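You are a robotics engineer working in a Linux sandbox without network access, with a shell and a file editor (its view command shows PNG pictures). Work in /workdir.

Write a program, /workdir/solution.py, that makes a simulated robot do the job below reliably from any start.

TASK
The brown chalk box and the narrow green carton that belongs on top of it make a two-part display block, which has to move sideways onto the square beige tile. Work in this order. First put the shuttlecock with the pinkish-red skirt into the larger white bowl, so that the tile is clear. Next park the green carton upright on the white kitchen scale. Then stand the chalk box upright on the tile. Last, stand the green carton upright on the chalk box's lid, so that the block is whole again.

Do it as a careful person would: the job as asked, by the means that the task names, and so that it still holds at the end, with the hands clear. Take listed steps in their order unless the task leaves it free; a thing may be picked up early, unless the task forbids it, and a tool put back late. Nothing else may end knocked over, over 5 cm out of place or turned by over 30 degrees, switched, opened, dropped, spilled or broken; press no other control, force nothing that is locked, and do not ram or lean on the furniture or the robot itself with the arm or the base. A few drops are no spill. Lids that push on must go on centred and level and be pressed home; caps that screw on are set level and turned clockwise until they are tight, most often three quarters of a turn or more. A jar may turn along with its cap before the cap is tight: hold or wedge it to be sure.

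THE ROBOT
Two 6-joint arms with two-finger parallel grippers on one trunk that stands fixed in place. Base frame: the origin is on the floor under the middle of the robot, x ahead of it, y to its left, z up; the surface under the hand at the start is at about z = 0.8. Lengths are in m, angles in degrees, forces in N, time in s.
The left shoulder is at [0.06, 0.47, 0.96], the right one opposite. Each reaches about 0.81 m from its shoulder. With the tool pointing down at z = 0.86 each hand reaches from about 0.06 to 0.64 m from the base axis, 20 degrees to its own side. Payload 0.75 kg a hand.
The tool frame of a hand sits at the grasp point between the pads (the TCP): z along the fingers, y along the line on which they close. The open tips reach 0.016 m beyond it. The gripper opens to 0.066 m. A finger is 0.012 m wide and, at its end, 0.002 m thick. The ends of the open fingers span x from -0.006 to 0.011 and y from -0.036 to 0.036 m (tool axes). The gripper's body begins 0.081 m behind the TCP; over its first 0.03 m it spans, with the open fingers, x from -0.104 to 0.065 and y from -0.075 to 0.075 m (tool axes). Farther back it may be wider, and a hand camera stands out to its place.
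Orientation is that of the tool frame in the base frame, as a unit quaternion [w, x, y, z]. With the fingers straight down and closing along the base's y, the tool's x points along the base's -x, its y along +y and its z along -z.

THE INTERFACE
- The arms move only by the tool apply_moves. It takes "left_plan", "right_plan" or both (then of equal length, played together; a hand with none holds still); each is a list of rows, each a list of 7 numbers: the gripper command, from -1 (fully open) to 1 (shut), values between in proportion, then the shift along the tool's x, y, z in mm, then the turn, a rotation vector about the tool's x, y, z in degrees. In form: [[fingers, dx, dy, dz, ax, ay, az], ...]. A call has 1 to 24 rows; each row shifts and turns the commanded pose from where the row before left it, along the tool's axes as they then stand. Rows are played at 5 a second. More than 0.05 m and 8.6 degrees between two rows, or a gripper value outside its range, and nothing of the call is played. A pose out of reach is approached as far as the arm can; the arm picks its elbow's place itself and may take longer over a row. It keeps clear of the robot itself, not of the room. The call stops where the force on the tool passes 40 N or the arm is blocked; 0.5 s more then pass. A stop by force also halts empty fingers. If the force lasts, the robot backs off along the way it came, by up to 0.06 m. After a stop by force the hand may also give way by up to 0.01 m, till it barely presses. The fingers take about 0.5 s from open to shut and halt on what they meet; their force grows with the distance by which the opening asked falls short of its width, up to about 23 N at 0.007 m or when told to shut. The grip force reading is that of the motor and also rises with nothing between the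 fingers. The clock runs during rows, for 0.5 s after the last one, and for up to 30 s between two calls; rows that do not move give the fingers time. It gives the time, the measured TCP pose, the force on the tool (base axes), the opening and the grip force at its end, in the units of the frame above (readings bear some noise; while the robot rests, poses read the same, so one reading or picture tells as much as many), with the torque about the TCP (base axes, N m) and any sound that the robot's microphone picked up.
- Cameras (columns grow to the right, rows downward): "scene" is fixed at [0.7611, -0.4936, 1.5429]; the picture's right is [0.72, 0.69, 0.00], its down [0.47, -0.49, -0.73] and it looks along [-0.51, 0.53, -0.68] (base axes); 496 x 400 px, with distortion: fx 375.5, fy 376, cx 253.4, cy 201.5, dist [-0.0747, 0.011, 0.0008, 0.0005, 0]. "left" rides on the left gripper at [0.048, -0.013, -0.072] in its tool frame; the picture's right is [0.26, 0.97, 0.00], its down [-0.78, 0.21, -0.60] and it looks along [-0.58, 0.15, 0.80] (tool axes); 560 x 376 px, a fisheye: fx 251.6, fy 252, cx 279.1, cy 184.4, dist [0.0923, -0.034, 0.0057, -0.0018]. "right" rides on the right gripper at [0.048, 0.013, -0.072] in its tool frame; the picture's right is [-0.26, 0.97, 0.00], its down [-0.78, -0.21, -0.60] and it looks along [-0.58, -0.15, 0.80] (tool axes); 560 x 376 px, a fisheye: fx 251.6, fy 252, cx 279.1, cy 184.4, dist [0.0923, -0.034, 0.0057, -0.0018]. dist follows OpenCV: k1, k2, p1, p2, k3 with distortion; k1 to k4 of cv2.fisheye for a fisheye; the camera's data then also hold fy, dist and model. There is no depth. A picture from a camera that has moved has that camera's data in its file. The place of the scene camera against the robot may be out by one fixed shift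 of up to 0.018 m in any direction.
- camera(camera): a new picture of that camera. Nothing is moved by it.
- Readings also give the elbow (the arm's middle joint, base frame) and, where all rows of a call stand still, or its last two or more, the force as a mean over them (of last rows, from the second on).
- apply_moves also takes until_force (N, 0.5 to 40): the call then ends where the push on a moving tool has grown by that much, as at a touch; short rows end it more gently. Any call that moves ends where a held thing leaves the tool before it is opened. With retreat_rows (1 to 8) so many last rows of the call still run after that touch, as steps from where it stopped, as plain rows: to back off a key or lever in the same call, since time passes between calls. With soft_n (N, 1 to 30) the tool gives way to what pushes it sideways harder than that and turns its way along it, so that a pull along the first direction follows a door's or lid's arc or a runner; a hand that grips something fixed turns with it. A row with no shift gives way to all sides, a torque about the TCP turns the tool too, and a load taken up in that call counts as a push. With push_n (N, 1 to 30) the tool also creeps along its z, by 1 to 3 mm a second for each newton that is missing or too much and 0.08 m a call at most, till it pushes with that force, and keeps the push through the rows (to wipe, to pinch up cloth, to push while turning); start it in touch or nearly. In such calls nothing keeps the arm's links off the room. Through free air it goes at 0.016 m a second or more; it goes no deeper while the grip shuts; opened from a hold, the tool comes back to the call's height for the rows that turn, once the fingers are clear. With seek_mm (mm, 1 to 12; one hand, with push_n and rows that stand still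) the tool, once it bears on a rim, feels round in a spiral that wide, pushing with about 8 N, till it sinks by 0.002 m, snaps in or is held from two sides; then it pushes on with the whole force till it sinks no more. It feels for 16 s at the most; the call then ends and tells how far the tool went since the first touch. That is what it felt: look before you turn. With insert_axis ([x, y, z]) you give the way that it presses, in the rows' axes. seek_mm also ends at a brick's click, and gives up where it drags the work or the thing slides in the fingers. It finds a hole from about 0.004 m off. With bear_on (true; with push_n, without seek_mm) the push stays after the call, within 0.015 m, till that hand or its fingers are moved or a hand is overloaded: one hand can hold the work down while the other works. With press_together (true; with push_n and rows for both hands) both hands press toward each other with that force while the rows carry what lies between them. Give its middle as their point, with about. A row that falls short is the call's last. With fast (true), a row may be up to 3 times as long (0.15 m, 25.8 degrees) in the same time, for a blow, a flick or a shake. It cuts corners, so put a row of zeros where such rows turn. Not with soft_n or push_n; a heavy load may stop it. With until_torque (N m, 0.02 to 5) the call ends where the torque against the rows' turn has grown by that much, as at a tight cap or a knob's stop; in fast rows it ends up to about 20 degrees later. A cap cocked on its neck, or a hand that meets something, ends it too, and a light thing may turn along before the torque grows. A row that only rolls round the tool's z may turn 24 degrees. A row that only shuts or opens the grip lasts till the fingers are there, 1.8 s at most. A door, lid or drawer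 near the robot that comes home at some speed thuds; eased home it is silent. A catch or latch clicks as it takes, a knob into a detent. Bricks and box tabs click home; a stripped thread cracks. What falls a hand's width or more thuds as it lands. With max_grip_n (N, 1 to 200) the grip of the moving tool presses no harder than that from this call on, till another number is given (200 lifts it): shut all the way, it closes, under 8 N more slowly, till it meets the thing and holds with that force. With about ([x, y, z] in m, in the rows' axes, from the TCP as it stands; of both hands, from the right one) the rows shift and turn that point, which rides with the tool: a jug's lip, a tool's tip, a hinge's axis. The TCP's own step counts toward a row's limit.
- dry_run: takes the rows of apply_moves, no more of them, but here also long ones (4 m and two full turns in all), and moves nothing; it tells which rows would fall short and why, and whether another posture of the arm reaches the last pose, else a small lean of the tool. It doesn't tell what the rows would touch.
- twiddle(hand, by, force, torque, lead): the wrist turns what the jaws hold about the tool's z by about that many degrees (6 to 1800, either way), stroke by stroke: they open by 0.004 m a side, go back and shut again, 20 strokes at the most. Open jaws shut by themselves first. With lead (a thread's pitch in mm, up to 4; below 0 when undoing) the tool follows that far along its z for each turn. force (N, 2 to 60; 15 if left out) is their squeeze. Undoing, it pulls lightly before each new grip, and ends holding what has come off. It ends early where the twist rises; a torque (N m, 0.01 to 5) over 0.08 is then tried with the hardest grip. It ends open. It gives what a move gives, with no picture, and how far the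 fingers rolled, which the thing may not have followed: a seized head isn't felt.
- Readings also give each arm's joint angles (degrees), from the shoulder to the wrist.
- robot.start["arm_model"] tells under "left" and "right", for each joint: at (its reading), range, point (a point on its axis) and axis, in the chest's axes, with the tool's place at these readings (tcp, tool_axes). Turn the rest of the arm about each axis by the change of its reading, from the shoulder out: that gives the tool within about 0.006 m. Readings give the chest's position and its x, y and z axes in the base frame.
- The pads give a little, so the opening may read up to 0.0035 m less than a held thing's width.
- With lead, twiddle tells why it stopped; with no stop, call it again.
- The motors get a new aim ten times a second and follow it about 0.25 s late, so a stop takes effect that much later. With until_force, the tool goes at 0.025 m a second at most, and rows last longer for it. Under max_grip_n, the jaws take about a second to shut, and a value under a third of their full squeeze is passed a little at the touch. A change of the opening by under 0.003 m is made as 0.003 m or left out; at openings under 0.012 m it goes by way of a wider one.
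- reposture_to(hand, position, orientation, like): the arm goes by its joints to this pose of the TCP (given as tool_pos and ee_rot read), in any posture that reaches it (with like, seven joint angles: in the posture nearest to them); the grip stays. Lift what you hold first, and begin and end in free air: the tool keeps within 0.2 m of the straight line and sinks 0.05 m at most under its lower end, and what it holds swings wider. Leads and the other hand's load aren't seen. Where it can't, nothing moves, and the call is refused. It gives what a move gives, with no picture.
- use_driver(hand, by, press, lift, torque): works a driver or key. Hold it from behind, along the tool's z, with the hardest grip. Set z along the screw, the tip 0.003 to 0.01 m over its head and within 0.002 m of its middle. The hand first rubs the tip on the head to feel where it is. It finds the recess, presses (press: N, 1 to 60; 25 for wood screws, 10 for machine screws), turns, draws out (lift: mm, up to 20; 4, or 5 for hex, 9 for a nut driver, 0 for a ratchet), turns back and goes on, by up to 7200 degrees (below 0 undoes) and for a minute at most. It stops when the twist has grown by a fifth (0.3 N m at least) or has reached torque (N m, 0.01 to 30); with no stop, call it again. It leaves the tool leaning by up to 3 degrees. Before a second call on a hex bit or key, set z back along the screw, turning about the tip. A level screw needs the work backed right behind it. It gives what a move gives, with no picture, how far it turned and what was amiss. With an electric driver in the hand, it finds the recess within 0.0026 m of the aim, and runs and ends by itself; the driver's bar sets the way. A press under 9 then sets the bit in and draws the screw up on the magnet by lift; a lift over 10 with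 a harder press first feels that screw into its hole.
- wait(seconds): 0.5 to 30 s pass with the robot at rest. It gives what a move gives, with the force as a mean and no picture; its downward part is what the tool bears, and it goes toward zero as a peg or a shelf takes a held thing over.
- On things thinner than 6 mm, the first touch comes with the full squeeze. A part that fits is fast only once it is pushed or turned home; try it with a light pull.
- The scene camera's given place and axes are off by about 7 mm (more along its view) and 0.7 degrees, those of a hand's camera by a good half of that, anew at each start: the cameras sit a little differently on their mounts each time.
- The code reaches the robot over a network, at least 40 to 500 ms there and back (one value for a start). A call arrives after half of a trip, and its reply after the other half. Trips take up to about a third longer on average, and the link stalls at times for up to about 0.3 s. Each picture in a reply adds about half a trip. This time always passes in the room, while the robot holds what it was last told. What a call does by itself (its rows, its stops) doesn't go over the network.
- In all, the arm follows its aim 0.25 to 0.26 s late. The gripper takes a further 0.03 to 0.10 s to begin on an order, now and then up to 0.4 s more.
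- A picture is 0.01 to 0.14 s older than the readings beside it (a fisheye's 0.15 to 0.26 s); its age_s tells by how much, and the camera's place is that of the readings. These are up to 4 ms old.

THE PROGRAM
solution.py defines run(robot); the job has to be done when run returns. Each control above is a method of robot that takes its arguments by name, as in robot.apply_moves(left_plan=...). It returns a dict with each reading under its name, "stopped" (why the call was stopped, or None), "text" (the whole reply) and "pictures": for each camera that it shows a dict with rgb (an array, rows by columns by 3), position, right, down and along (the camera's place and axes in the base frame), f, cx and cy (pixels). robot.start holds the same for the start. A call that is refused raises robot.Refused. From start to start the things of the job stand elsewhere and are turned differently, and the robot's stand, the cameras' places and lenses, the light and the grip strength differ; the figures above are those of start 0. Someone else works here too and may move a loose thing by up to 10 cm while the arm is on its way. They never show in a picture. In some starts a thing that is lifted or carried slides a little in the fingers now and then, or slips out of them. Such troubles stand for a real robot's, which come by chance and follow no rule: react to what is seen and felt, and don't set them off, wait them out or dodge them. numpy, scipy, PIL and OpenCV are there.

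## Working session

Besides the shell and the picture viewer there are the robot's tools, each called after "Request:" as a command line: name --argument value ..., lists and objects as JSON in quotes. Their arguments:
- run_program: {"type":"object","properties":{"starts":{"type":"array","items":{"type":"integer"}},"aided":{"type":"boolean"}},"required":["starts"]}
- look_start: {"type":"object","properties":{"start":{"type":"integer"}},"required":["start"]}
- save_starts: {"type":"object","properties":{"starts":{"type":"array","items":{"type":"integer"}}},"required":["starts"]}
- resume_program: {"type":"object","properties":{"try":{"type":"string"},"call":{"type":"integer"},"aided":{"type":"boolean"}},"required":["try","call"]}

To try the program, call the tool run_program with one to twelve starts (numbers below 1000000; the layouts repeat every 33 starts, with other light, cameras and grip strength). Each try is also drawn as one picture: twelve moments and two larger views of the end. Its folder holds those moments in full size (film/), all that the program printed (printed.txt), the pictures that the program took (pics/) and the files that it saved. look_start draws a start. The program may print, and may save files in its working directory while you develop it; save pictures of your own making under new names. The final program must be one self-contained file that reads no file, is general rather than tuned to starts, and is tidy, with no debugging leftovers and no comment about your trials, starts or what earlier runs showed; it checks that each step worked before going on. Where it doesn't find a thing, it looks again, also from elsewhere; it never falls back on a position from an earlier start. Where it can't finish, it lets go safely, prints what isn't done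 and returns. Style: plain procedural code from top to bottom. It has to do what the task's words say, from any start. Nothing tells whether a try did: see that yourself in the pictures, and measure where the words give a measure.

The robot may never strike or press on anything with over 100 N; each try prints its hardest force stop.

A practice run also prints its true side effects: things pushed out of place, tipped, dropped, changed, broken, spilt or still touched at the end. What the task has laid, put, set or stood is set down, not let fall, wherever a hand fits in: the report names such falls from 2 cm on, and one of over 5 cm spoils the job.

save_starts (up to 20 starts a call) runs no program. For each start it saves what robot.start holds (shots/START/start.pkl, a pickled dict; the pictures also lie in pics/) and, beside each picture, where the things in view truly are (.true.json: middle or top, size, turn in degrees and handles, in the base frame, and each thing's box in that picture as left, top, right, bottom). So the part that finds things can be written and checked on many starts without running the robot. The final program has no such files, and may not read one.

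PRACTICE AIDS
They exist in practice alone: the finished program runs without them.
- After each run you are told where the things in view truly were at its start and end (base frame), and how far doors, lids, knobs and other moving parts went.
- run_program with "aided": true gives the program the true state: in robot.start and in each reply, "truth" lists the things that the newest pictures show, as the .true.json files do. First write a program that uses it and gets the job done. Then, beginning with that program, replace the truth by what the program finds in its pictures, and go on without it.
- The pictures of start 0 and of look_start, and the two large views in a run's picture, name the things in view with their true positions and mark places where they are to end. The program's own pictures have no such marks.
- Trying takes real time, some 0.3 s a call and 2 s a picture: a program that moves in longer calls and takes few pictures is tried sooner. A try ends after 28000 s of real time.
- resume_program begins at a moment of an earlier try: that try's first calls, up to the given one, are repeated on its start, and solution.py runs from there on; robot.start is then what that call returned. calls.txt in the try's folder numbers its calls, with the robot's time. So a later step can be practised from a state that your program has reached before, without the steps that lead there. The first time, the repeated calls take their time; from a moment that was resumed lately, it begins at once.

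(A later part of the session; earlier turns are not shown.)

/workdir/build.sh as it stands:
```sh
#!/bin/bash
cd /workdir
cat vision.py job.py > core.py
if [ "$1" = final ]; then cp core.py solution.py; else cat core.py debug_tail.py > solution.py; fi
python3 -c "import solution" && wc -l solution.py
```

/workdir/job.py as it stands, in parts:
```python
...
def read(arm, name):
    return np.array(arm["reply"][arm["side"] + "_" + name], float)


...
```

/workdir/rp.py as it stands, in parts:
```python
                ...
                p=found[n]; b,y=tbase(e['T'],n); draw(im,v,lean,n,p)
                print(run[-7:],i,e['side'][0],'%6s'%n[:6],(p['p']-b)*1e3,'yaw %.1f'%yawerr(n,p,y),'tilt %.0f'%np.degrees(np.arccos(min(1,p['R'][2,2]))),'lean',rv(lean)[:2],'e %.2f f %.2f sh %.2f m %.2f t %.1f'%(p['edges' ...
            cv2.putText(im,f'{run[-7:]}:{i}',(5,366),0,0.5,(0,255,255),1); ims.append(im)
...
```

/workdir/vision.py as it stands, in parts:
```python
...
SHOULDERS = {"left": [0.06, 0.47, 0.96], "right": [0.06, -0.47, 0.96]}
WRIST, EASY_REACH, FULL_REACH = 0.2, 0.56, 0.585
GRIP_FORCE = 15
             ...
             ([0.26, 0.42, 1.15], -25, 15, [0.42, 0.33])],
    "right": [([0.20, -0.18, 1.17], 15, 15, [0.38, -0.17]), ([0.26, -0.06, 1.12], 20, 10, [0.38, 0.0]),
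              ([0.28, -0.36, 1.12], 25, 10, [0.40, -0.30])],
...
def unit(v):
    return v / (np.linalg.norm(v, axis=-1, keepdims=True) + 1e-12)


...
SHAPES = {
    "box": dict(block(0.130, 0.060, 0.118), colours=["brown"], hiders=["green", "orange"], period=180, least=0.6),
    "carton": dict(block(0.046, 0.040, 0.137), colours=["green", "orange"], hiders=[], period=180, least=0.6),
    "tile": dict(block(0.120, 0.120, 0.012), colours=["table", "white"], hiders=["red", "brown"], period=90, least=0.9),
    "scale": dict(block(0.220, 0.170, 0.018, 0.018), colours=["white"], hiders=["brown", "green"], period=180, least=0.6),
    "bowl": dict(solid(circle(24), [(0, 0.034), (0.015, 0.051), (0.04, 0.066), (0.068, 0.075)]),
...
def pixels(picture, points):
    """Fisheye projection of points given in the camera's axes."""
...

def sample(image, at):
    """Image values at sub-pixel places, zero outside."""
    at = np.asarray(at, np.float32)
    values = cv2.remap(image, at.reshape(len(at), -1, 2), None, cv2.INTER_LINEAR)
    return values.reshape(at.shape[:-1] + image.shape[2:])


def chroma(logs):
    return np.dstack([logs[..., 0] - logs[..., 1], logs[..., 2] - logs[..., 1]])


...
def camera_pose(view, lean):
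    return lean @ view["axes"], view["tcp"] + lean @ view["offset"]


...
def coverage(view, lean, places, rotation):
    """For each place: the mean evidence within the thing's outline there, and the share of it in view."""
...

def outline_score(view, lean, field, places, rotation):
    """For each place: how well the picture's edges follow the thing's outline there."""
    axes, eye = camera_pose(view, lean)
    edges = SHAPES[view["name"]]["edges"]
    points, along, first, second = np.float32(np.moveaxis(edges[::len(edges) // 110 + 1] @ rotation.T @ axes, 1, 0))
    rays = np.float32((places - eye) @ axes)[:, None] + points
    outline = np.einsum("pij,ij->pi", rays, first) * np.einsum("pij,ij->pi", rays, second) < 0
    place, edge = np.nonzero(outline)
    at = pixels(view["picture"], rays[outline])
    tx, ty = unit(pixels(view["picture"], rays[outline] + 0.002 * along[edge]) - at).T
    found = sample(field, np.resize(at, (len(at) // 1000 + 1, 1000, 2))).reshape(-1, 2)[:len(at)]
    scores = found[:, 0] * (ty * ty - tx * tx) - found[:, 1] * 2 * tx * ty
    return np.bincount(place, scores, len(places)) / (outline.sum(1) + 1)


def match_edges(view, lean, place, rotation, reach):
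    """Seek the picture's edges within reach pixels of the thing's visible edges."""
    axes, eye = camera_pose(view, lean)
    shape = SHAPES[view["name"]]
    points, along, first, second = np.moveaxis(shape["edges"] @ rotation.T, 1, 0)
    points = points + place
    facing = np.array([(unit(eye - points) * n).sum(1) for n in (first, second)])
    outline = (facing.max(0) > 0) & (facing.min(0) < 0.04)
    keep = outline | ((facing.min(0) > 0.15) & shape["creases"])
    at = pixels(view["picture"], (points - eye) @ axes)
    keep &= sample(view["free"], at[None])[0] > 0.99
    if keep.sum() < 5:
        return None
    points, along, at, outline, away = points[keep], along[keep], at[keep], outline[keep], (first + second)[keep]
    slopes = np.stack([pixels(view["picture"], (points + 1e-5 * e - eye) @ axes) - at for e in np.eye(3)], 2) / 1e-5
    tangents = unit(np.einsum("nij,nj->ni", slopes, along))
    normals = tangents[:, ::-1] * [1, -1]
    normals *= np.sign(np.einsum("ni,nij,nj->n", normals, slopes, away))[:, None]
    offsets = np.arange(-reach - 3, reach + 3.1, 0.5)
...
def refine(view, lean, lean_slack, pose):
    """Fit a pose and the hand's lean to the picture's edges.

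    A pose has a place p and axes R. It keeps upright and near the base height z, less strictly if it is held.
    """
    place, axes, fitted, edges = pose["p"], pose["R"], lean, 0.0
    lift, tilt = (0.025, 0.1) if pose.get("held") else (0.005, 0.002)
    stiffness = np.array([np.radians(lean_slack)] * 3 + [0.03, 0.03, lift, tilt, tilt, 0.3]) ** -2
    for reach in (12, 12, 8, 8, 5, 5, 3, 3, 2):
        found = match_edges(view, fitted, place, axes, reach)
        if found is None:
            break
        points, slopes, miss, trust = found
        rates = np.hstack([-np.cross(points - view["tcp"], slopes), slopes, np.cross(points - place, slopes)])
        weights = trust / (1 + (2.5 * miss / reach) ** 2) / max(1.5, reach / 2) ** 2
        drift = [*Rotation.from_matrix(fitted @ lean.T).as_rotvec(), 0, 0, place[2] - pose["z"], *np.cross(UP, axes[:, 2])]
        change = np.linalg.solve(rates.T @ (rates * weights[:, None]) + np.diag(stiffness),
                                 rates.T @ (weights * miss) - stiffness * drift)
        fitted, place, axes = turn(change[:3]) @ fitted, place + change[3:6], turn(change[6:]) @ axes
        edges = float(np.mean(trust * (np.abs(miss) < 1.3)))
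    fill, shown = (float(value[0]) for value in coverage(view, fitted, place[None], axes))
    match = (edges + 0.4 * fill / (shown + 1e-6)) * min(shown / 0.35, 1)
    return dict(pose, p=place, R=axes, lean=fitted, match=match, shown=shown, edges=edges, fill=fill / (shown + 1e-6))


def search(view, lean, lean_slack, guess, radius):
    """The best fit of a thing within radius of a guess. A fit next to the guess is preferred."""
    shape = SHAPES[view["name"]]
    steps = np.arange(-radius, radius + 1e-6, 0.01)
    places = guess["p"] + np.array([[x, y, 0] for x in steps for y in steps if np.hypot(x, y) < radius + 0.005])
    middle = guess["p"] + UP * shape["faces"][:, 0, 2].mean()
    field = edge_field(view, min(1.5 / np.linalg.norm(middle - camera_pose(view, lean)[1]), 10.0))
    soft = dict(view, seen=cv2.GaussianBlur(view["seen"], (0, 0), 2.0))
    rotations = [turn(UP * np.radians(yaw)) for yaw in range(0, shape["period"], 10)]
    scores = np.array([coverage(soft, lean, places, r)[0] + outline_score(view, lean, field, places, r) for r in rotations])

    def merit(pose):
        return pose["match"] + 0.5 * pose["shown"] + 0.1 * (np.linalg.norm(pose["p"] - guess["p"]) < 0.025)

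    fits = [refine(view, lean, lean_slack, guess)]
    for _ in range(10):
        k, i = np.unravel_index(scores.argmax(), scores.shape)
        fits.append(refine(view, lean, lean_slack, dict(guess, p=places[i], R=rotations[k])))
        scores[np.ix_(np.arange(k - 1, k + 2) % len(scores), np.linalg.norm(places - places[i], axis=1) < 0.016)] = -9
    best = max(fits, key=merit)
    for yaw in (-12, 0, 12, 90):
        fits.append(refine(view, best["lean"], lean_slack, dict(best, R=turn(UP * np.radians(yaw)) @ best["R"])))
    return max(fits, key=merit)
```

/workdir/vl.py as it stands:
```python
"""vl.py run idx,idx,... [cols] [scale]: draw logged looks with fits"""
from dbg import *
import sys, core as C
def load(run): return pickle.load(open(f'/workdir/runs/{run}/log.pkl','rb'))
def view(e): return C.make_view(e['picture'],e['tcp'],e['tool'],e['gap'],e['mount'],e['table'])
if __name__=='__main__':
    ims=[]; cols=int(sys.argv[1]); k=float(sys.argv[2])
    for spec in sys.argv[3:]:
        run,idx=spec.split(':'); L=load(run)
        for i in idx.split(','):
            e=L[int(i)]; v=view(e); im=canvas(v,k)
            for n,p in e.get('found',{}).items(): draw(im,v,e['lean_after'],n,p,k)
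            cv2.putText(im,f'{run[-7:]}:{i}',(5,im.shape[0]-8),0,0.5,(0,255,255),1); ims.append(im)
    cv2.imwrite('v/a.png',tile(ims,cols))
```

View /workdir/v/a.png

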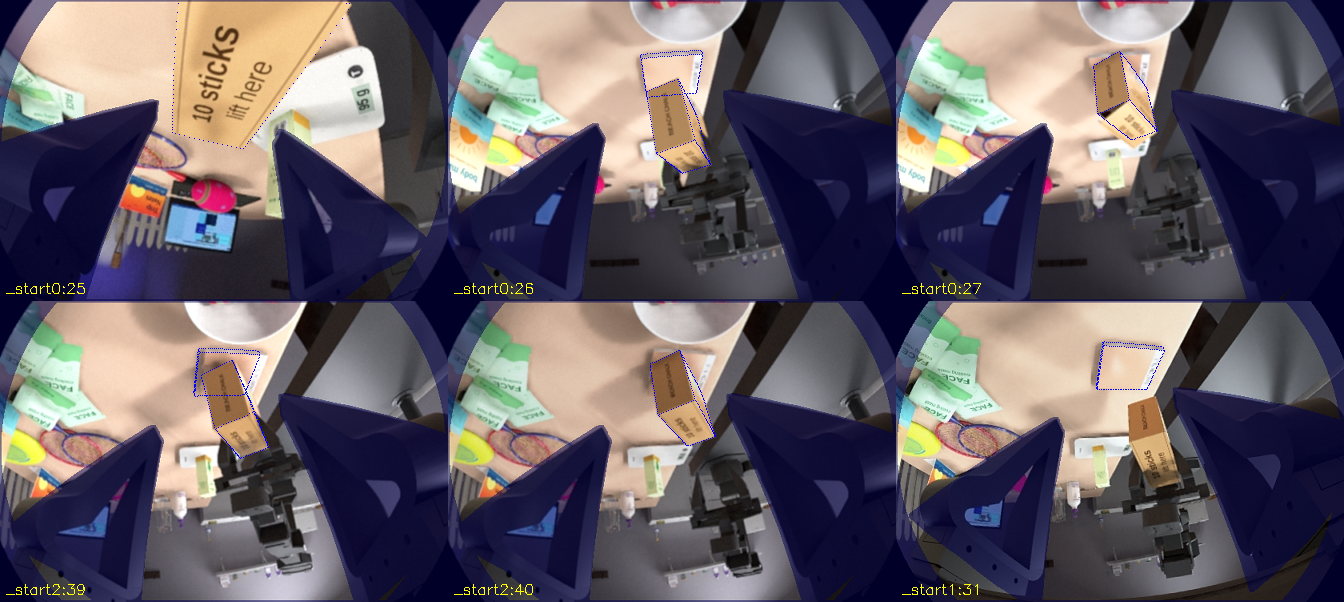

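```bash
cd /workdir && cat > lg.sh <<'E'
#!/bin/bash
# lg.sh run from-pattern count
grep -v "TEXT.*joints allow[^|]*$" runs/$1/printed.txt | grep -v "TEXT.*joints allow[^|]*| heard: thud$" | grep -v "TEXT.*joints allow[^|]*| stops so far[^|]*$" | sed -n "/$2/,\$p" | sed -e 's/  */ /g; s/\[ /[/g; s/ \]/]/g; s/ rot \[[^]]*\]//; s/(the readings are.*measured one//; s/| [a-z]* joints allow[^|]*//; s/\.[0-9]\([] ]\)/\1/g' | cut -c1-230 | head -${3:-40}
E
chmod +x lg.sh; ./lg.sh 006_start1 "OBS 2[2] " 42; echo; ./lg.sh 006_start3 "OBS 2[6] " 34
```

```text
OBS 22 l lean [-0 -3] box [428 108 797.] 172 tilt 0 e 0.90 f 0.15 sh 0.73 m 0.96 err [4 9 -3.] yaw 2.5
 mv l #62 92 [-0. 0 -24] -> [429. 106 918.] F [1 -3 6] gap 66 J [52 22 92 -27 46 60] 
 mv l #63 94 [-0 1 -28.] -> [427 108 889] F [1 -3 6] gap 66 J [52 24 95 -29 42 63] 
 mv l #64 95 [0. 0. 0.] -> [428 109 889.] F [-1 2 5] gap 57 J [52 24 95 -29 42 63] 
 mv l #65 97 [0. 0. 52.] -> [424 113 905] F [0 0. -15] gap 57 J [52 23 92 -25 49 58] {box [420 105 875] -9/3}
 mv l #66 98 [0. 0. 35] -> [424 113 941.] F [0 -0 -15] gap 57 J [52 21 88 -23 54 54] {box [421 105 911] -9/3}
 mv l #67 99 [0. 0. 15] -> [425 112. 957] F [-0 -0 -15] gap 57 J [52 20 86 -22 57 53] {box [423 104 927] -9/3}
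 mv l #68 102 [-47 -186 7] -> [379 -72 984.] F [-16 27 -11] gap 57 J [59 38 51 3 62 -1] {box [376 -81 952] -59/1}
OBS 23 r lean [-2 -1] box [411 2 880] 92 tilt 9 e 0.66 f 0.85 sh 1.00 m 1.00 err [35 83 -12] yaw -28 || tile [378 -74 801] 84 tilt 0 e 0.89 f 0.85 sh 1.00 m 1.23 err [28 5 1] yaw -6.1
 mv l #70 104 [-56 -19 -16.] -> [322 -92 970] F [-14 33. -13] gap 57 J [64 46 38 2 77 5] {box [317 -97 937] -59/10}
OBS 24 r lean [-2 -1] box [330 -8 871] 102 tilt 9 e 0.72 f 0.87 sh 1.00 m 1.06 err [13 88 3] yaw -18 || tile [378 -74 801] 84 tilt 0 e 0.85 f 0.63 sh 1.00 m 1.10 err [28 5 1] yaw -5.7
 mv l #72 106 [-1 35 -7] -> [321 -59 954] F [9 -20 0.] gap 57 J [63 46 39 3 85 4] {box [313 -59 921] -59/19}
OBS 25 r lean [-2 -1] box [338 21 857] 102 tilt 3 e 0.70 f 0.78 sh 1.00 m 1.01 err [25 80 12] yaw -19 || tile [379. -74 801] 84 tilt 0 e 0.90 f 0.69 sh 1.00 m 1.17 err [29. 5 1] yaw -5.7
 mv l #74 108 [-5 -0 5] -> [317 -57 953] F [-6 15 -13] gap 57 J [63 46 39 3 86 4] {box [309 -56 921] -59/20}
OBS 26 r lean [-2 -1] box [335 15. 859] 102 tilt 3 e 0.67 f 0.76 sh 1.00 m 0.98 err [26 71. 15] yaw -18 || tile [379. -73 800] -6 tilt 0 e 0.88 f 0.70 sh 1.00 m 1.16 err [29. 6 0] yaw -6.1
 mv l #76 110 [1 -2 3] -> [318 -59 970] F [-13 29 -13] gap 57 J [63 46 36 3 88 4] {box [310 -59 937] -59/19}
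OBS 27 r lean [-2 -1] box [329 30 875] 101 tilt 4 e 0.71 f 0.82 sh 1.00 m 1.04 err [19 89 14] yaw -19 || tile [378 -73 801] -6 tilt 0 e 0.91 f 0.81 sh 1.00 m 1.23 err [28 6 1] yaw -5.6
 mv l #78 112 [0 -1 -12] -> [319 -62 961.] F [5 -9 1] gap 57 J [63 46 38 3 86 4] {box [312 -62 928] -59/18}
OBS 28 r lean [-2 -1] box [329 28 865] 101 tilt 4 e 0.67 f 0.82 sh 1.00 m 1.00 err [17 90 13] yaw -20 || tile [378 -73 801] -6 tilt 0 e 0.89 f 0.68 sh 1.00 m 1.16 err [28 6 1] yaw -6.0
 mv l #80 114 [-9 17 -1] -> [311. -45 944] F [13 -25 -0] gap 57 J [63 46 41 3 88 4] {box [302 -43 912] -59/24}
OBS 29 r lean [-2 -1] box [319 77 837] 106 tilt 2 e 0.64 f 0.85 sh 1.00 m 0.98 err [17 120 5] yaw -15 || tile [378 -73 802.] -6 tilt 0 e 0.90 f 0.75 sh 1.00 m 1.20 err [28 6 2.] yaw -5.7
stand box on tile: the box does not settle over the tile
 mv l #82 116 [-0 5. 69] -> [309 -41 1018] F [-7 13 -7] gap 57 J [63 51 16 3 107 4] {box [301 -40 986] -59/23}
 mv r #83 118 [29 26 -7] -> [401 -293 1071] F [-14 -4 -5] gap 65 J [11 1 93 34 85 -88] 
OBS 30 r lean [-3 -1] tile [376 -72 801] 84 tilt 0 e 0.98 f 0.67 sh 1.00 m 1.25 err [26 7 1] yaw -6.1
 TEXT left joints allow a turn about the tool's z of: [170.0, -170] | stops so far: 1, the hardest at 40 N | stopped in row 3 (left hand): the force on the tool passed its limit at 40 N 
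 mv l #85 119 [38. 19 -53] -> [319. -37 958.] F [-12 25 -12] gap 57 J [62 51 28 3 99 3] stopped in row 3 (left hand): the force on the tool passed its limit at 40 N  {box [310 -33 926] -59/27}
stand box on tile: stopped in row 3 (left hand): the force on the tool passed its limit at 40 N 
 mv l #86 120 [1 1 69] -> [318 -35 986] F [-9 16 -7] gap 57 J [62 54 17 3 107 3] {box [309 -32 954] -58/27}
 mv r #87 122 [44 12 -1] -> [445 -283 1070.] F [-17 -4 -8] gap 65 J [11 14 77 34 94 -96] 
OBS 31 r lean [-3 -0] tile [367 -66 796] 84 tilt 0 e 0.97 f 0.78 sh 1.00 m 1.28 err [17 13 -3] yaw -6.2
 TEXT left joints allow a turn about the tool's z of: [170.0, -170] | stops so far: 2, the hardest at 40 N | stopped in row 3 (left hand): the force on the tool passed its limit at 40 N 
 mv l #89 123 [26 9 -25] -> [327 -33 930] F [-17 31 -11] gap 57 J [61 52 32 3 97 1] stopped in row 3 (left hand): the force on the tool passed its limit at 40 N  {box [318 -27 901] -60/28}
stand box on tile: stopped in row 3 (left hand): the force on the tool passed its limit at 40 N 
 mv l #90 124 [2. 0 69] -> [326 -33 958] F [-11 20 -8] gap 57 J [61 56 18 3 106 2] {box [317 -28 929] -60/28}
 mv r #91 126 [-55 -2 0.] -> [391 -285 1065] F [16 2 4] gap 65 J [12 -1 97 34 82 -87] 
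OBS 32 r lean [-3 -1] tile [375 -72 802.] -6 tilt 0 e 0.98 f 0.70 sh 1.00 m 1.26 err [25 7 2.] yaw -6.2
 TEXT left joints allow a turn about the tool's z of: [170.0, -170] | stops so far: 3, the hardest at 40 N | stopped in row 3 (left hand): the force on the tool passed its limit at 40 N 
 mv l #93 127 [19. 10 7] -> [332 -28 919] F [-17 32 -10] gap 57 J [60 54 31 4 98 0] stopped in row 3 (left hand): the force on the tool passed its limit at 40 N  {box [323 -22 893] -60/26}
stand box on tile: stopped in row 3 (left hand): the force on the tool passed its limit at 40 N 
 mv l #94 129 [2 0. 69] -> [332 -27 952] F [-6 11 -5] gap 57 J [60 58 15 4 109 1] {box [322 -22 927] -59/27}
 TEXT left joints allow a turn about the tool's z of: [170.0, -170] | stops so far: 4, the hardest at 40 N | stopped in row 3 (left hand): the force on the tool passed its limit at 40 N 

OBS 26 r lean [3 -2] box [352 -37 858] 113 tilt 6 e 0.63 f 0.80 sh 1.00 m 0.94 err [10 6 1] yaw -8 || tile [321 -126 801] 89 tilt 0 e 0.58 f 0.89 sh 0.98 m 0.94 err [-28 -96 1] yaw -0.8
JUMP pink shuttlecock [0.366, -0.217, 0.838] -109 -> [0.367, -0.245, 0.838] -88 tilt 79
JUMP mixing bowl [0.363, -0.219, 0.834] -7 -> [0.365, -0.248, 0.834] 14 tilt 0
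 mv l #77 109 [-26 -72 5] -> [316 -115 955] F [-16 32 -11] gap 58 J [64 48 38 7 71 6] {shuttl [367 -245 838] -88/79} {bowl [365 -248 834] 14/0} {box [313 -118 918] -59/6}
OBS 27 r lean [3 -2] box [312 -116 857] 118 tilt 5 e 0.65 f 0.93 sh 1.00 m 1.02 err [-0 1 2] yaw -3 || tile MISSING
stand box on tile: the box is not seen over the tile
 mv l #79 111 [-2 17. 66] -> [312 -103 1006] F [-7 12 -13.] gap 58 J [64 48 29 7 82 6] {box [309 -106 969] -58/7}
JUMP chalk box [0.309, -0.106, 0.969] -58 -> [0.323, -0.095, 0.966] -59 tilt 6
 TEXT right hand out of reach, approached as far as the arm can: row 13 (row 13: the arm would meet the other arm; short by 0.018 m and 6 degrees) | stops so far: 1, the hardest at 40 N | stopped in row 13 (right hand): the force 
 mv r #80 115 [-142. 216 37] -> [325 -146 1107] F [9. 13 9.] gap 64 J [53 6 74 -4 91 11] stopped in row 13 (right hand): the force on the tool passed its limit at 40 N  {box [323 -95 966] -59/6}
stand box on tile: stopped in row 13 (right hand): the force on the tool passed its limit at 40 N 
 mv l #81 116 [-2 17. 66] -> [321 -87 1031] F [-5 11 -9] gap 58 J [63 51 16 7 93 6] {box [317 -87 993] -58/7}
 mv r #82 118 [-45 -213 12] -> [279 -358. 1118] F [9 6 5] gap 65 J [28 -24 103 -1 95 3] {box [318 -88 988] -58/7}
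SURVEY 29 r lean [-5 0] tile [300 -227. 806] -1 tilt 0 e 0.62 f 0.86 sh 1.00 m 0.96 err [-49 -197. 6] yaw -1.1
 mv r #84 123 [48. -87 -48] -> [322 -445 1068] F [-8 5 -5] gap 65 J [-19 -13 110 34 98 -116] 
OBS 30 r lean [-5 0] tile MISSING
 mv r #86 124 [0. 0. 13] -> [322 -446 1080] F [-8 4 -6] gap 65 J [-19 -13 108 34 100 -115] 
 mv r #87 127 [-42 86 39] -> [282 -362 1121] F [-2. -2 -9] gap 65 J [20 -28 106 7 90 -3] 
 mv r #89 130 [-82 182 48] -> [199 -182 1177] F [-1 -10 -11] gap 65 J [71 -14 84 -11 95 55] 
JUMP chalk box [0.318, -0.088, 0.988] -58 -> [0.339, -0.076, 0.991] -57 tilt 6
 mv r #91 133 [60 122 -57] -> [254 -61 1130] F [-13. -22. -3.] gap 65 J [67 12 62 -5 93 48] {box [339 -76 991] -57/6}
stand box on tile: the tile is not to be seen
 mv l #93 135 [-2 17. 66] -> [342 -75 1029] F [11 2 -8.] gap 58 J [61 53 13 6 95 4] 
JUMP chalk box [0.339, -0.074, 0.991] -57 -> [0.318, -0.085, 0.987] -57 tilt 8
 mv r #94 136 [-54 -118 39] -> [207 -170 1154] F [5 12 7] gap 65 J [70 -12 87 -11 91 55] {box [318 -85 987] -57/8}
JUMP chalk box [0.318, -0.085, 0.987] -57 -> [0.334, -0.077, 0.987] -57 tilt 7
 mv r #96 139 [52 110 -34] -> [254 -69 1131] F [-12 -24 -9] gap 65 J [67 11 64 -6 93 48] {box [334 -77 987] -57/7}
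JUMP chalk box [0.334, -0.077, 0.987] -57 -> [0.316, -0.086, 0.987] -58 tilt 8
 mv r #98 143 [25 -290 -11] -> [285 -352 1107] F [10 6 6] gap 65 J [23 -28 108 6 86 -1] {box [316 -86 987] -58/8}
stand box on tile: the tile is not to be seen
 mv l #100 144 [-2 17. 66] -> [319 -83. 1031] F [-0 -1. -9] gap 58 J [63 52 14 7 95 6] {box [315 -83 998] -58/7}
 TEXT left joints allow a turn about the tool's z of: [180.0, -160] | stops so far: 2, the hardest at 40 N | stopped in row 3 (left hand): the force on the tool passed its limit at 40 N 
 mv l #101 145 [5. 250 0] -> [322. -76. 973] F [-10 18 -9] gap 58 J [62 50 28 6 89 8] stopped in row 3 (left hand): the force on the tool passed its limit at 40 N  {box [319 -76 936] -54/7}
put back: stopped in row 3 (left hand): the force on the tool passed its limit at 40 N 
```

```bash
cd /workdir && cat dbg.py zoom.py && python3 zoom.py 2.5 006_start1:23:190,20,390,240 006_start3:26:190,20,390,240
```

```text
from geo import *
import vision as V, time
np.set_printoptions(precision=1,suppress=True,linewidth=220)
NM={'box':'chalk box','carton':'gel carton','tile':'swatch tile','scale':'kitchen scale','bowl':'mixing bowl'}
def base(T,n):
    if n=='shuttlecock':
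        o=T['pink shuttlecock']; h=np.radians(o['yaw']+90); return np.array(o['centre'])+[.022*np.cos(h),.022*np.sin(h),-.019],o['yaw']+90
    o=T[NM[n]]; return np.array([o['centre'][0],o['centre'][1],o['foot_top_z'][0]]), o['yaw']+(90 if n=='scale' else 0)
def yaw(R): return np.degrees(np.arctan2(R[1,0],R[0,0]))
def wrap(a,p): return (a+p/2)%p-p/2
def mount_of(p,read,cam):
    ax=Rof(read[cam+'_ee_rot']).T@camR(p)
    pl,q=V.find_mount(p,ax,np.array(V.CAMERA_ON_HAND[cam])); return (ax,pl),q
def view_of(p,read,cam,mount,table):
    return V.make_view(p,np.array(read[cam+'_tool_pos']),Rof(read[cam+'_ee_rot']),read[cam+'_finger_gap'],mount,table)
def canvas(v,k=1.0):
    im=v['picture']['rgb'][...,::-1].copy(); im[v['free']<.5]//=2; im[v['free']<.5,0]+=40
    return cv2.resize(im,None,fx=k,fy=k,interpolation=cv2.INTER_CUBIC)
def draw(im,v,lean,n,pose,k=1.0,col=(255,0,0)):
    ax,eye=V.camera_pose(v,lean); P,al,a,b=np.moveaxis(V.SHAPES[n]['edges']@pose['R'].T,1,0); P=P+pose['p']
    fa,fb=((eye-P)*a).sum(1)>0,((eye-P)*b).sum(1)>0; vis=(fa|fb) if V.SHAPES[n]['creases'] else fa^fb
    for u in V.pixels(v['picture'],(P[vis]-eye)@ax):
        x,y=np.round((u+.5)*k-.5).astype(int)
        if 0<=x<im.shape[1] and 0<=y<im.shape[0]: im[y,x]=col
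def rv(R): return Rot.from_matrix(R).as_rotvec(degrees=True)

def rep(tag,n,pose,lean,b,y,t=0):
    print(tag,'%6s err'%n[:6],(pose['p']-b)*1e3,'yaw %.1f'%wrap(yaw(pose['R'])-y,V.SHAPES[n]['period']),'lean',rv(lean)[:2],'e %.2f f %.2f sh %.2f sc %.2f t %.1f'%(pose['edges'],pose['fill'],pose['shown'],pose['score'],t))
"""zoom.py run:idx:x0,y0,x1,y1 ... replayed fits, zoomed"""
from rp import *
ims=[]
for n in C.SHAPES: C.SHAPES[n]['least']=0.2
for spec in sys.argv[2:]:
    k=float(sys.argv[1]); run,i,box=spec.split(':'); x0,y0,x1,y1=[int(int(a)*k) for a in box.split(',')]
    e=load(run)[int(i)]; v,names,(found,lean)=replay(e); im=canvas(v,k)
    for n,p in found.items(): draw(im,v,lean,n,p,k)
    ims.append(im[y0:y1,x0:x1])
H=max(i.shape[0] for i in ims)
cv2.imwrite('v/a.png',np.hstack([np.pad(i,((0,H-i.shape[0]),(0,4),(0,0))) for i in ims]))
```

View /workdir/v/a.png

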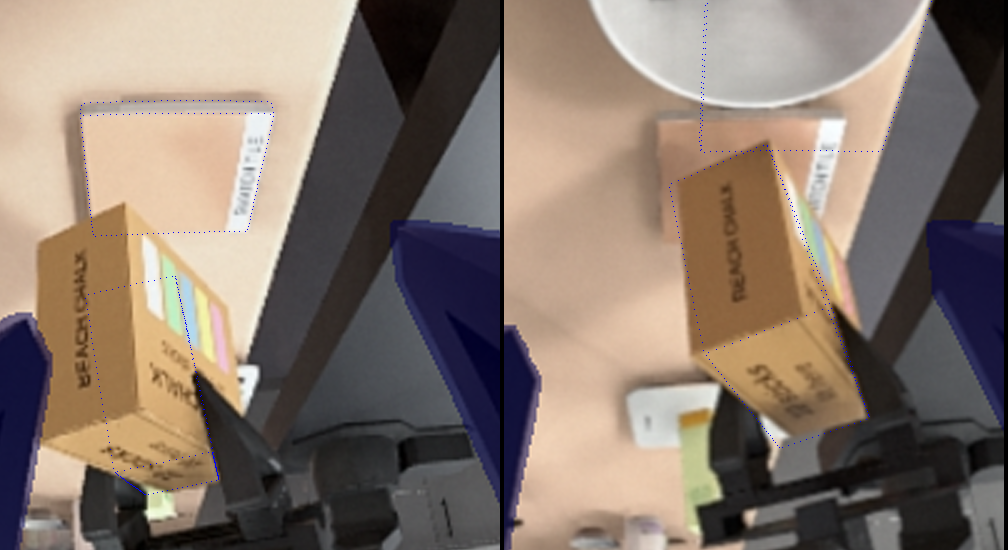

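```bash
cd /workdir && cat kin.py | head -40; cat k2.py; python3 k2.py 2>&1 | tail -24
```

```text
import numpy as np
from scipy.spatial.transform import Rotation as Rot
SH={'left':np.array([.06,.47,.96]),'right':np.array([.06,-.47,.96])}
def axes(h,t):
    return Rot.from_euler('ZY',[h,180-t],degrees=True).as_matrix()
def joints(hand,pos,R):
    d=np.asarray(pos)-0.2*R[:,2]-SH[hand]
    D=np.linalg.norm(d); az=np.arctan2(d[1],d[0])
    c=(D*D+.3**2-.306**2)/(2*D*.3)
    pit=np.arctan2(d[2],np.hypot(d[0],d[1]))-np.arccos(np.clip(c,-1,1))
    F=Rot.from_euler('ZY',[az,np.pi/2-pit]).as_matrix()
    a=Rot.from_matrix(F.T@R).as_euler('ZYZ',degrees=True)
    c2=(D*D+.306**2-.3**2)/(2*D*.306)
    up=90-np.degrees(np.arctan2(d[2],np.hypot(d[0],d[1]))+np.arccos(np.clip(c2,-1,1)))-11.3
    return D,np.degrees(az),up,90-up-np.degrees(pit),*a
if __name__=='__main__':
    np.set_printoptions(precision=3,suppress=True,linewidth=200)
    print(axes(0,0),axes(0,30))
    print(np.array(joints('left',[0.3069, 0.1773, 1.1164],axes(0,0))))
    print(np.array(joints('right',[0.2767, -0.0876, 1.1365],axes(0,0))))
    from geo import *
    d,T=load_start(0)
    for hand,box in(('left',[(x,y,z) for x in(.22,.3,.4,.5,.58) for y in (-.02,.1,.2,.3) for z in (.8,.92)]+[(x,y,1.06) for x in(.28,.4,.52) for y in(.03,.15,.27)]+[(x,y,.82) for x in(.2,.5) for y in(.4,.5)]),
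                    ('right',[(x,y,z) for x in(.22,.3,.4,.5,.55) for y in (-.44,-.3,-.15,0,.08) for z in (.8,.86)])):
        p=d['pictures'][hand]; R0=Rof(d[hand+'_ee_rot']); Rc=R0.T@camR(p); pc=(p['position']-d[hand+'_tool_pos'])@R0
        m=np.load(f'v/fmask_{hand}.npy'); m[:100,150:]=0 if hand=='left' else m[:100,150:]; 
        m[:95]=0; m[:170,400:]=0 if hand=='left' else m[:170,400:]; m[:170,:160]=0 if hand=='right' else m[:170,:160]
        out=[]
        for x in np.arange(.1,.36,.04):
          for y in np.arange(0,.45,.05)*(1 if hand=='left' else -1):
            for z in np.arange(1.12,1.32,.04):
              for h in range(-40,41,20):
                for t in (0,10,20,30):
                    R=axes(h,t); j=joints(hand,[x,y,z],R)
                    if j[0]>.58 or j[5]>118 or j[5]<20: continue
                    uv=proj(p,np.array(box),R@Rc,np.array([x,y,z])+R@pc)
                    ok=(uv[:,0]>5)&(uv[:,0]<555)&(uv[:,1]>5)&(uv[:,1]<370)&(np.hypot(*(uv-[279,184]).T)<280)
                    ui=np.clip(uv.astype(int),0,[559,375])
                    out.append((np.mean(ok*(1-m[ui[:,1],ui[:,0]])),x,y,z,h,t,*j))
        out.sort(reverse=True); print(hand); print(np.array(out[:10]))
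from dbg import *
from kin import axes, joints, SH
np.set_printoptions(precision=3,suppress=True,linewidth=200)
d,T=load_start(0)
m=d['arm_model']['left']
print({k:(v if k!='joints' else [(j['at'],j['range']) for j in v]) for k,v in m.items()} if isinstance(m,dict) else m)
print(sorted(T))
print(T['chalk box']); print(T['gel carton'])
def az(p): return np.degrees(np.arctan2(p[1]-.47,p[0]-.06))
def mint(p,h):
    for t in range(0,70,2):
        if joints('left',p,axes(h,t))[0]<.585: return t
for s in range(20):
    d,T=load_start(s)
    if 'chalk box' not in T or 'swatch tile' not in T: print(s,'missing'); continue
    b,y=base(T,'box'); t,ty=base(T,'tile')
    a=az(b); hb=a+wrap(y-a,180); hc=a+wrap(y-a,90)
    print(s,b[:2],'yaw',y,'az %.0f'%a,'off %.0f'%(hb-a),'tile',t[:2],ty,'min tilt box',mint(b+[0,0,.118+.05],hb),'carton',mint(b+[0,0,.255+.03],hc),'tile',mint(t+[0,0,.012+.093+.04],az(t)),'lid',mint(t+[0,0,.13+.096+.035],az(t)))
{'at': [49.91, 6.17, 0.0, 71.46, -0.09, 102.85, 49.88], 'range': [[-175.0, 175.0], [-104.0, 70.0], [0.0, 0.0], [2.0, 178.0], [-175.0, 175.0], [-105.0, 126.0], [-175.0, 175.0]], 'point': [[0.06, 0.47, -0.048], [0.06, 0.47, 0.0], [0.06, 0.47, 0.0], [0.1189, 0.4, 0.2919], [0.2447, 0.2506, 0.3347], [0.3076, 0.1759, 0.3561], [0.3072, 0.1766, 0.2514]], 'axis': [[0.0, 0.0, -1.0], [0.765, 0.644, 0.0], [0.0, 0.0, 0.0], [0.765, 0.644, 0.0], [-0.6291, 0.7472, -0.2142], [0.7648, 0.6443, 0.0016], [0.0042, -0.0074, 1.0]], 'slides': [False, False, False, False, False, False, False], 'tcp': [0.3069, 0.1773, 0.1564], 'tool_axes': [[-1.0, -0.0006, 0.0034], [-0.0006, 1.0, 0.0074], [-0.0034, 0.0074, -1.0]]}
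['chalk box', 'chalk box lid', 'gel carton', 'gel carton lid', 'kitchen scale', 'kitchen scale pan', 'kitchen scale tare button', 'mixing bowl', 'pink shuttlecock', 'swatch tile']
{'name': 'chalk box', 'centre': [0.33, 0.121, 0.858], 'size': [0.13, 0.06, 0.117], 'yaw': -145.0, 'tilt': 0, 'foot_top_z': [0.8, 0.917], 'box': [265, 189, 318, 227]}
{'name': 'gel carton', 'centre': [0.33, 0.121, 0.986], 'size': [0.046, 0.04, 0.136], 'yaw': -145.0, 'tilt': 0, 'foot_top_z': [0.918, 1.054], 'box': [283, 142, 307, 189]}
0 [0.33  0.121] yaw -145.0 az -52 off 87 tile [ 0.35 -0.08] -90.0 min tilt box 0 carton 0 tile 20 lid 32
1 [0.424 0.099] yaw -10.0 az -46 off 36 tile [ 0.35 -0.08] -90.0 min tilt box 0 carton 12 tile 20 lid 32
2 [0.473 0.232] yaw -20.0 az -30 off 10 tile [0.35 0.02] -90.0 min tilt box 0 carton 0 tile 0 lid 10
3 [0.327 0.165] yaw -12.0 az -49 off 37 tile [ 0.35 -0.03] -90.0 min tilt box 0 carton 0 tile 8 lid 22
4 [0.361 0.113] yaw -168.0 az -50 off 62 tile [ 0.35 -0.03] -90.0 min tilt box 0 carton 0 tile 8 lid 22
5 [0.381 0.195] yaw 42.0 az -41 off 83 tile [0.4  0.02] -90.0 min tilt box 0 carton 0 tile 4 lid 18
6 [0.453 0.16 ] yaw -94.0 az -38 off -56 tile [0.35 0.02] -90.0 min tilt box 0 carton 6 tile 0 lid 10
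7 [0.406 0.117] yaw 151.0 az -46 off 17 tile [ 0.35 -0.03] -90.0 min tilt box 0 carton 4 tile 8 lid 22
8 [0.472 0.223] yaw 117.0 az -31 off -32 tile [0.35 0.02] -90.0 min tilt box 0 carton 0 tile 0 lid 10
9 [0.367 0.096] yaw 112.0 az -51 off -17 tile [ 0.35 -0.08] -90.0 min tilt box 0 carton 0 tile 20 lid 32
10 [0.445 0.126] yaw -85.0 az -42 off -43 tile [ 0.35 -0.03] -90.0 min tilt box 0 carton 12 tile 8 lid 22
11 [0.482 0.19 ] yaw -155.0 az -34 off 59 tile [ 0.35 -0.03] -90.0 min tilt box 0 carton 8 tile 8 lid 22
12 [0.497 0.162] yaw -120.0 az -35 off -85 tile [ 0.4  -0.03] -90.0 min tilt box 0 carton 14 tile 14 lid 28
13 [0.394 0.158] yaw 92.0 az -43 off -45 tile [ 0.35 -0.03] -90.0 min tilt box 0 carton 0 tile 8 lid 22
14 [0.368 0.235] yaw 41.0 az -37 off 78 tile [0.35 0.02] -90.0 min tilt box 0 carton 0 tile 0 lid 10
15 [0.374 0.059] yaw 152.0 az -53 off 25 tile [ 0.35 -0.08] -90.0 min tilt box 0 carton 10 tile 20 lid 32
16 [0.316 0.103] yaw -8.0 az -55 off 47 tile [ 0.3  -0.03] -90.0 min tilt box 0 carton 0 tile 0 lid 16
17 [0.323 0.094] yaw -180.0 az -55 off 55 tile [ 0.3  -0.03] -90.0 min tilt box 0 carton 0 tile 0 lid 16
18 [0.36  0.143] yaw -137.0 az -47 off -90 tile [ 0.3  -0.03] -90.0 min tilt box 0 carton 0 tile 0 lid 16
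19 [0.386 0.136] yaw -35.0 az -46 off 11 tile [ 0.3  -0.03] -90.0 min tilt box 0 carton 0 tile 0 lid 16
```

```bash
cd /workdir && python3 - <<'E'
import re
s=open('vision.py').read()
s=s.replace("WRIST, EASY_REACH, FULL_REACH = 0.2, 0.56, 0.585","WRIST, EASY_REACH, FULL_REACH = 0.2, 0.545, 0.578")
s=s.replace("([0.26, -0.06, 1.12], 20, 10, [0.38, 0.0])","([0.24, -0.11, 1.14], 30, 15, [0.39, 0.0])")
s=s.replace('hiders=["green", "orange"], period=180, least=0.6)','hiders=["green", "orange", "mint", "red"], period=180, least=0.6)')
s=s.replace('period=90, least=0.9)','period=90, least=1.04)')
old=s[s.index('def outline_score'):s.index('def match_edges')]
new='''def outline_score(view, lean, field, places, rotation):
    """For each place: how well the picture's edges follow the thing's outline, and how much of its colour lies outside."""
    axes, eye = camera_pose(view, lean)
    shape = SHAPES[view["name"]]
    edges = shape["edges"][::len(shape["edges"]) // 110 + 1]
    points, along, first, second = np.float32(np.moveaxis(edges @ rotation.T @ axes, 1, 0))
    rays = np.float32((places - eye) @ axes)[:, None] + points
    outline = np.einsum("pij,ij->pi", rays, first) * np.einsum("pij,ij->pi", rays, second) < 0
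    place, edge = np.nonzero(outline)
    at = pixels(view["picture"], rays[outline])
    tx, ty = unit(pixels(view["picture"], rays[outline] + 0.002 * along[edge]) - at).T
    found = sample(field, at)
    follow = found[:, 0] * (ty * ty - tx * tx) - found[:, 1] * 2 * tx * ty
    away = unit(np.cross(rays[outline], along[edge]))
    away *= np.sign((away * (first + second)[edge]).sum(1, keepdims=True))
    spill = sample(view["seen"], pixels(view["picture"], unit(rays[outline]) + 0.025 * away)).clip(0)
    spill *= "table" not in shape["colours"]
    return (np.bincount(place, values, len(places)) / (outline.sum(1) + 1) for values in (follow, spill))


'''
s=s.replace(old,new)
old=s[s.index('def sample('):s.index('def chroma')]
new='''def sample(image, at):
    """Image values at sub-pixel places, zero outside."""
    count = at.size // 2
    values = cv2.remap(image, np.resize(np.float32(at), (count // 200 + 1, 200, 2)), None, cv2.INTER_LINEAR)
    return values.reshape(-1, *image.shape[2:])[:count].reshape(at.shape[:-1] + image.shape[2:])


'''
s=s.replace(old,new)
s=s.replace('sample(view["free"], at[None])[0] > 0.99','sample(view["free"], at) > 0.99')
s=s.replace('lift, tilt = (0.025, 0.1) if pose.get("held")','lift, tilt = (0.012, 0.06) if pose.get("held")')
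old=s[s.index('    scores = np.array([coverage(soft'):s.index('    fits = [refine(view, lean, lean_slack, guess)]')]
new='''    scores = []
    for rotation in rotations:
        follow, spill = outline_score(soft, lean, field, places, rotation)
        scores.append(coverage(soft, lean, places, rotation)[0] + follow - 0.6 * spill)
    scores = np.array(scores)

    def merit(pose):
        _, spill = outline_score(view, pose["lean"], field, pose["p"][None], pose["R"])
        pose["spill"] = spill[0]
        return pose["match"] + 0.5 * (pose["shown"] - spill[0]) + 0.1 * (np.linalg.norm(pose["p"] - guess["p"]) < 0.025)

'''
s=s.replace(old,new)
open('vision.py','w').write(s)
E
./build.sh && sed -i "s/'e %.2f f %.2f sh %.2f m %.2f t %.1f'%(p\['edges'\],p\['fill'\],p\['shown'\],p\['match'\],time.time()-t0)/'e %.2f f %.2f sp %.2f sh %.2f m %.2f'%(p['edges'],p['fill'],p['spill'],p['shown'],p['match'])/" rp.py && ALL=1 python3 rp.py 006_start0:26,27 006_start1:23,24,25,29 006_start2:39,40 006_start3:26,27 | cut -c1-150
```

```text
869 solution.py
_start0 26 r    box [ 6.1  7.5 -1.2] yaw -4.4 tilt 4 lean [ 1.2 -1. ] e 0.71 f 0.92 sp 0.01 sh 1.00 m 1.08
_start0 26 r   tile [-2.   1.3 -3.1] yaw 0.2 tilt 0 lean [ 1.2 -1. ] e 0.98 f 0.80 sp 0.00 sh 0.73 m 1.30
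_start0 27 r    box [-3.2 -0.6 -0.7] yaw 0.5 tilt 0 lean [ 1.1 -0.6] e 0.67 f 0.57 sp 0.02 sh 1.00 m 0.90
_start0 27 r   tile [ 97.2 -96.4  -0.1] yaw 38.9 tilt 0 lean [ 1.1 -0.6] e 0.23 f 0.94 sp 0.00 sh 1.00 m 0.60
_start1 23 r    box [29.1  1.   4.3] yaw -6.2 tilt 1 lean [-2.9 -1.4] e 0.77 f 0.59 sp 0.00 sh 0.97 m 1.00
_start1 23 r   tile [29.2  5.4  0.6] yaw -6.0 tilt 0 lean [-2.9 -1.4] e 0.97 f 0.89 sp 0.00 sh 0.89 m 1.33
_start1 24 r    box [25.4 25.6  5.1] yaw -9.3 tilt 7 lean [-2.9 -1.4] e 0.77 f 0.79 sp 0.00 sh 1.00 m 1.09
_start1 24 r   tile [29.   5.4  0.5] yaw -5.8 tilt 0 lean [-2.9 -1.4] e 0.98 f 0.91 sp 0.00 sh 0.63 m 1.35
_start1 25 r    box [19.2 94.4 10.6] yaw -20.4 tilt 4 lean [-2.7 -1.4] e 0.65 f 0.88 sp 0.18 sh 1.00 m 1.00
_start1 25 r   tile [28.9  6.1  1.7] yaw -5.7 tilt 0 lean [-2.7 -1.4] e 0.90 f 0.69 sp 0.00 sh 1.00 m 1.17
_start1 29 r    box [38.8 23.  23. ] yaw -17.4 tilt 4 lean [-2.7 -1.2] e 0.66 f 0.69 sp 0.04 sh 1.00 m 0.93
_start1 29 r   tile [28.4  6.3  1.3] yaw -6.0 tilt 0 lean [-2.7 -1.2] e 0.99 f 0.88 sp 0.00 sh 0.85 m 1.35
_start2 39 r    box [5.2 2.9 8.6] yaw -5.0 tilt 4 lean [-0.7  2.1] e 0.67 f 0.79 sp 0.00 sh 1.00 m 0.99
_start2 39 r   tile [ 3.3 11.5 -8.8] yaw -2.3 tilt 0 lean [-0.7  2.1] e 0.85 f 0.91 sp 0.00 sh 0.44 m 1.21
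_start2 40 r    box [ 2.3 -1.6  0.2] yaw -1.6 tilt 0 lean [-2.   0.6] e 0.85 f 0.75 sp 0.00 sh 1.00 m 1.15
_start2 40 r   tile [117.2  62.5   3.5] yaw 31.6 tilt 0 lean [-2.   0.6] e 0.32 f 0.99 sp 0.00 sh 0.98 m 0.71
_start3 26 r    box [ 2.8  6.2 -1.5] yaw -5.9 tilt 2 lean [ 3.9 -2.2] e 0.67 f 0.76 sp 0.00 sh 1.00 m 0.98
_start3 26 r   tile [-0.7 -0.3 -1.4] yaw -1.8 tilt 0 lean [ 3.9 -2.2] e 0.81 f 0.86 sp 0.00 sh 0.37 m 1.15
_start3 27 r    box [-0.6  2.5  3. ] yaw -3.2 tilt 5 lean [ 4.1 -2.5] e 0.64 f 0.94 sp 0.00 sh 1.00 m 1.02
_start3 27 r   tile [67.5  1.9 -3.5] yaw -3.0 tilt 0 lean [ 4.1 -2.5] e 0.34 f 0.98 sp 0.00 sh 0.99 m 0.73
```

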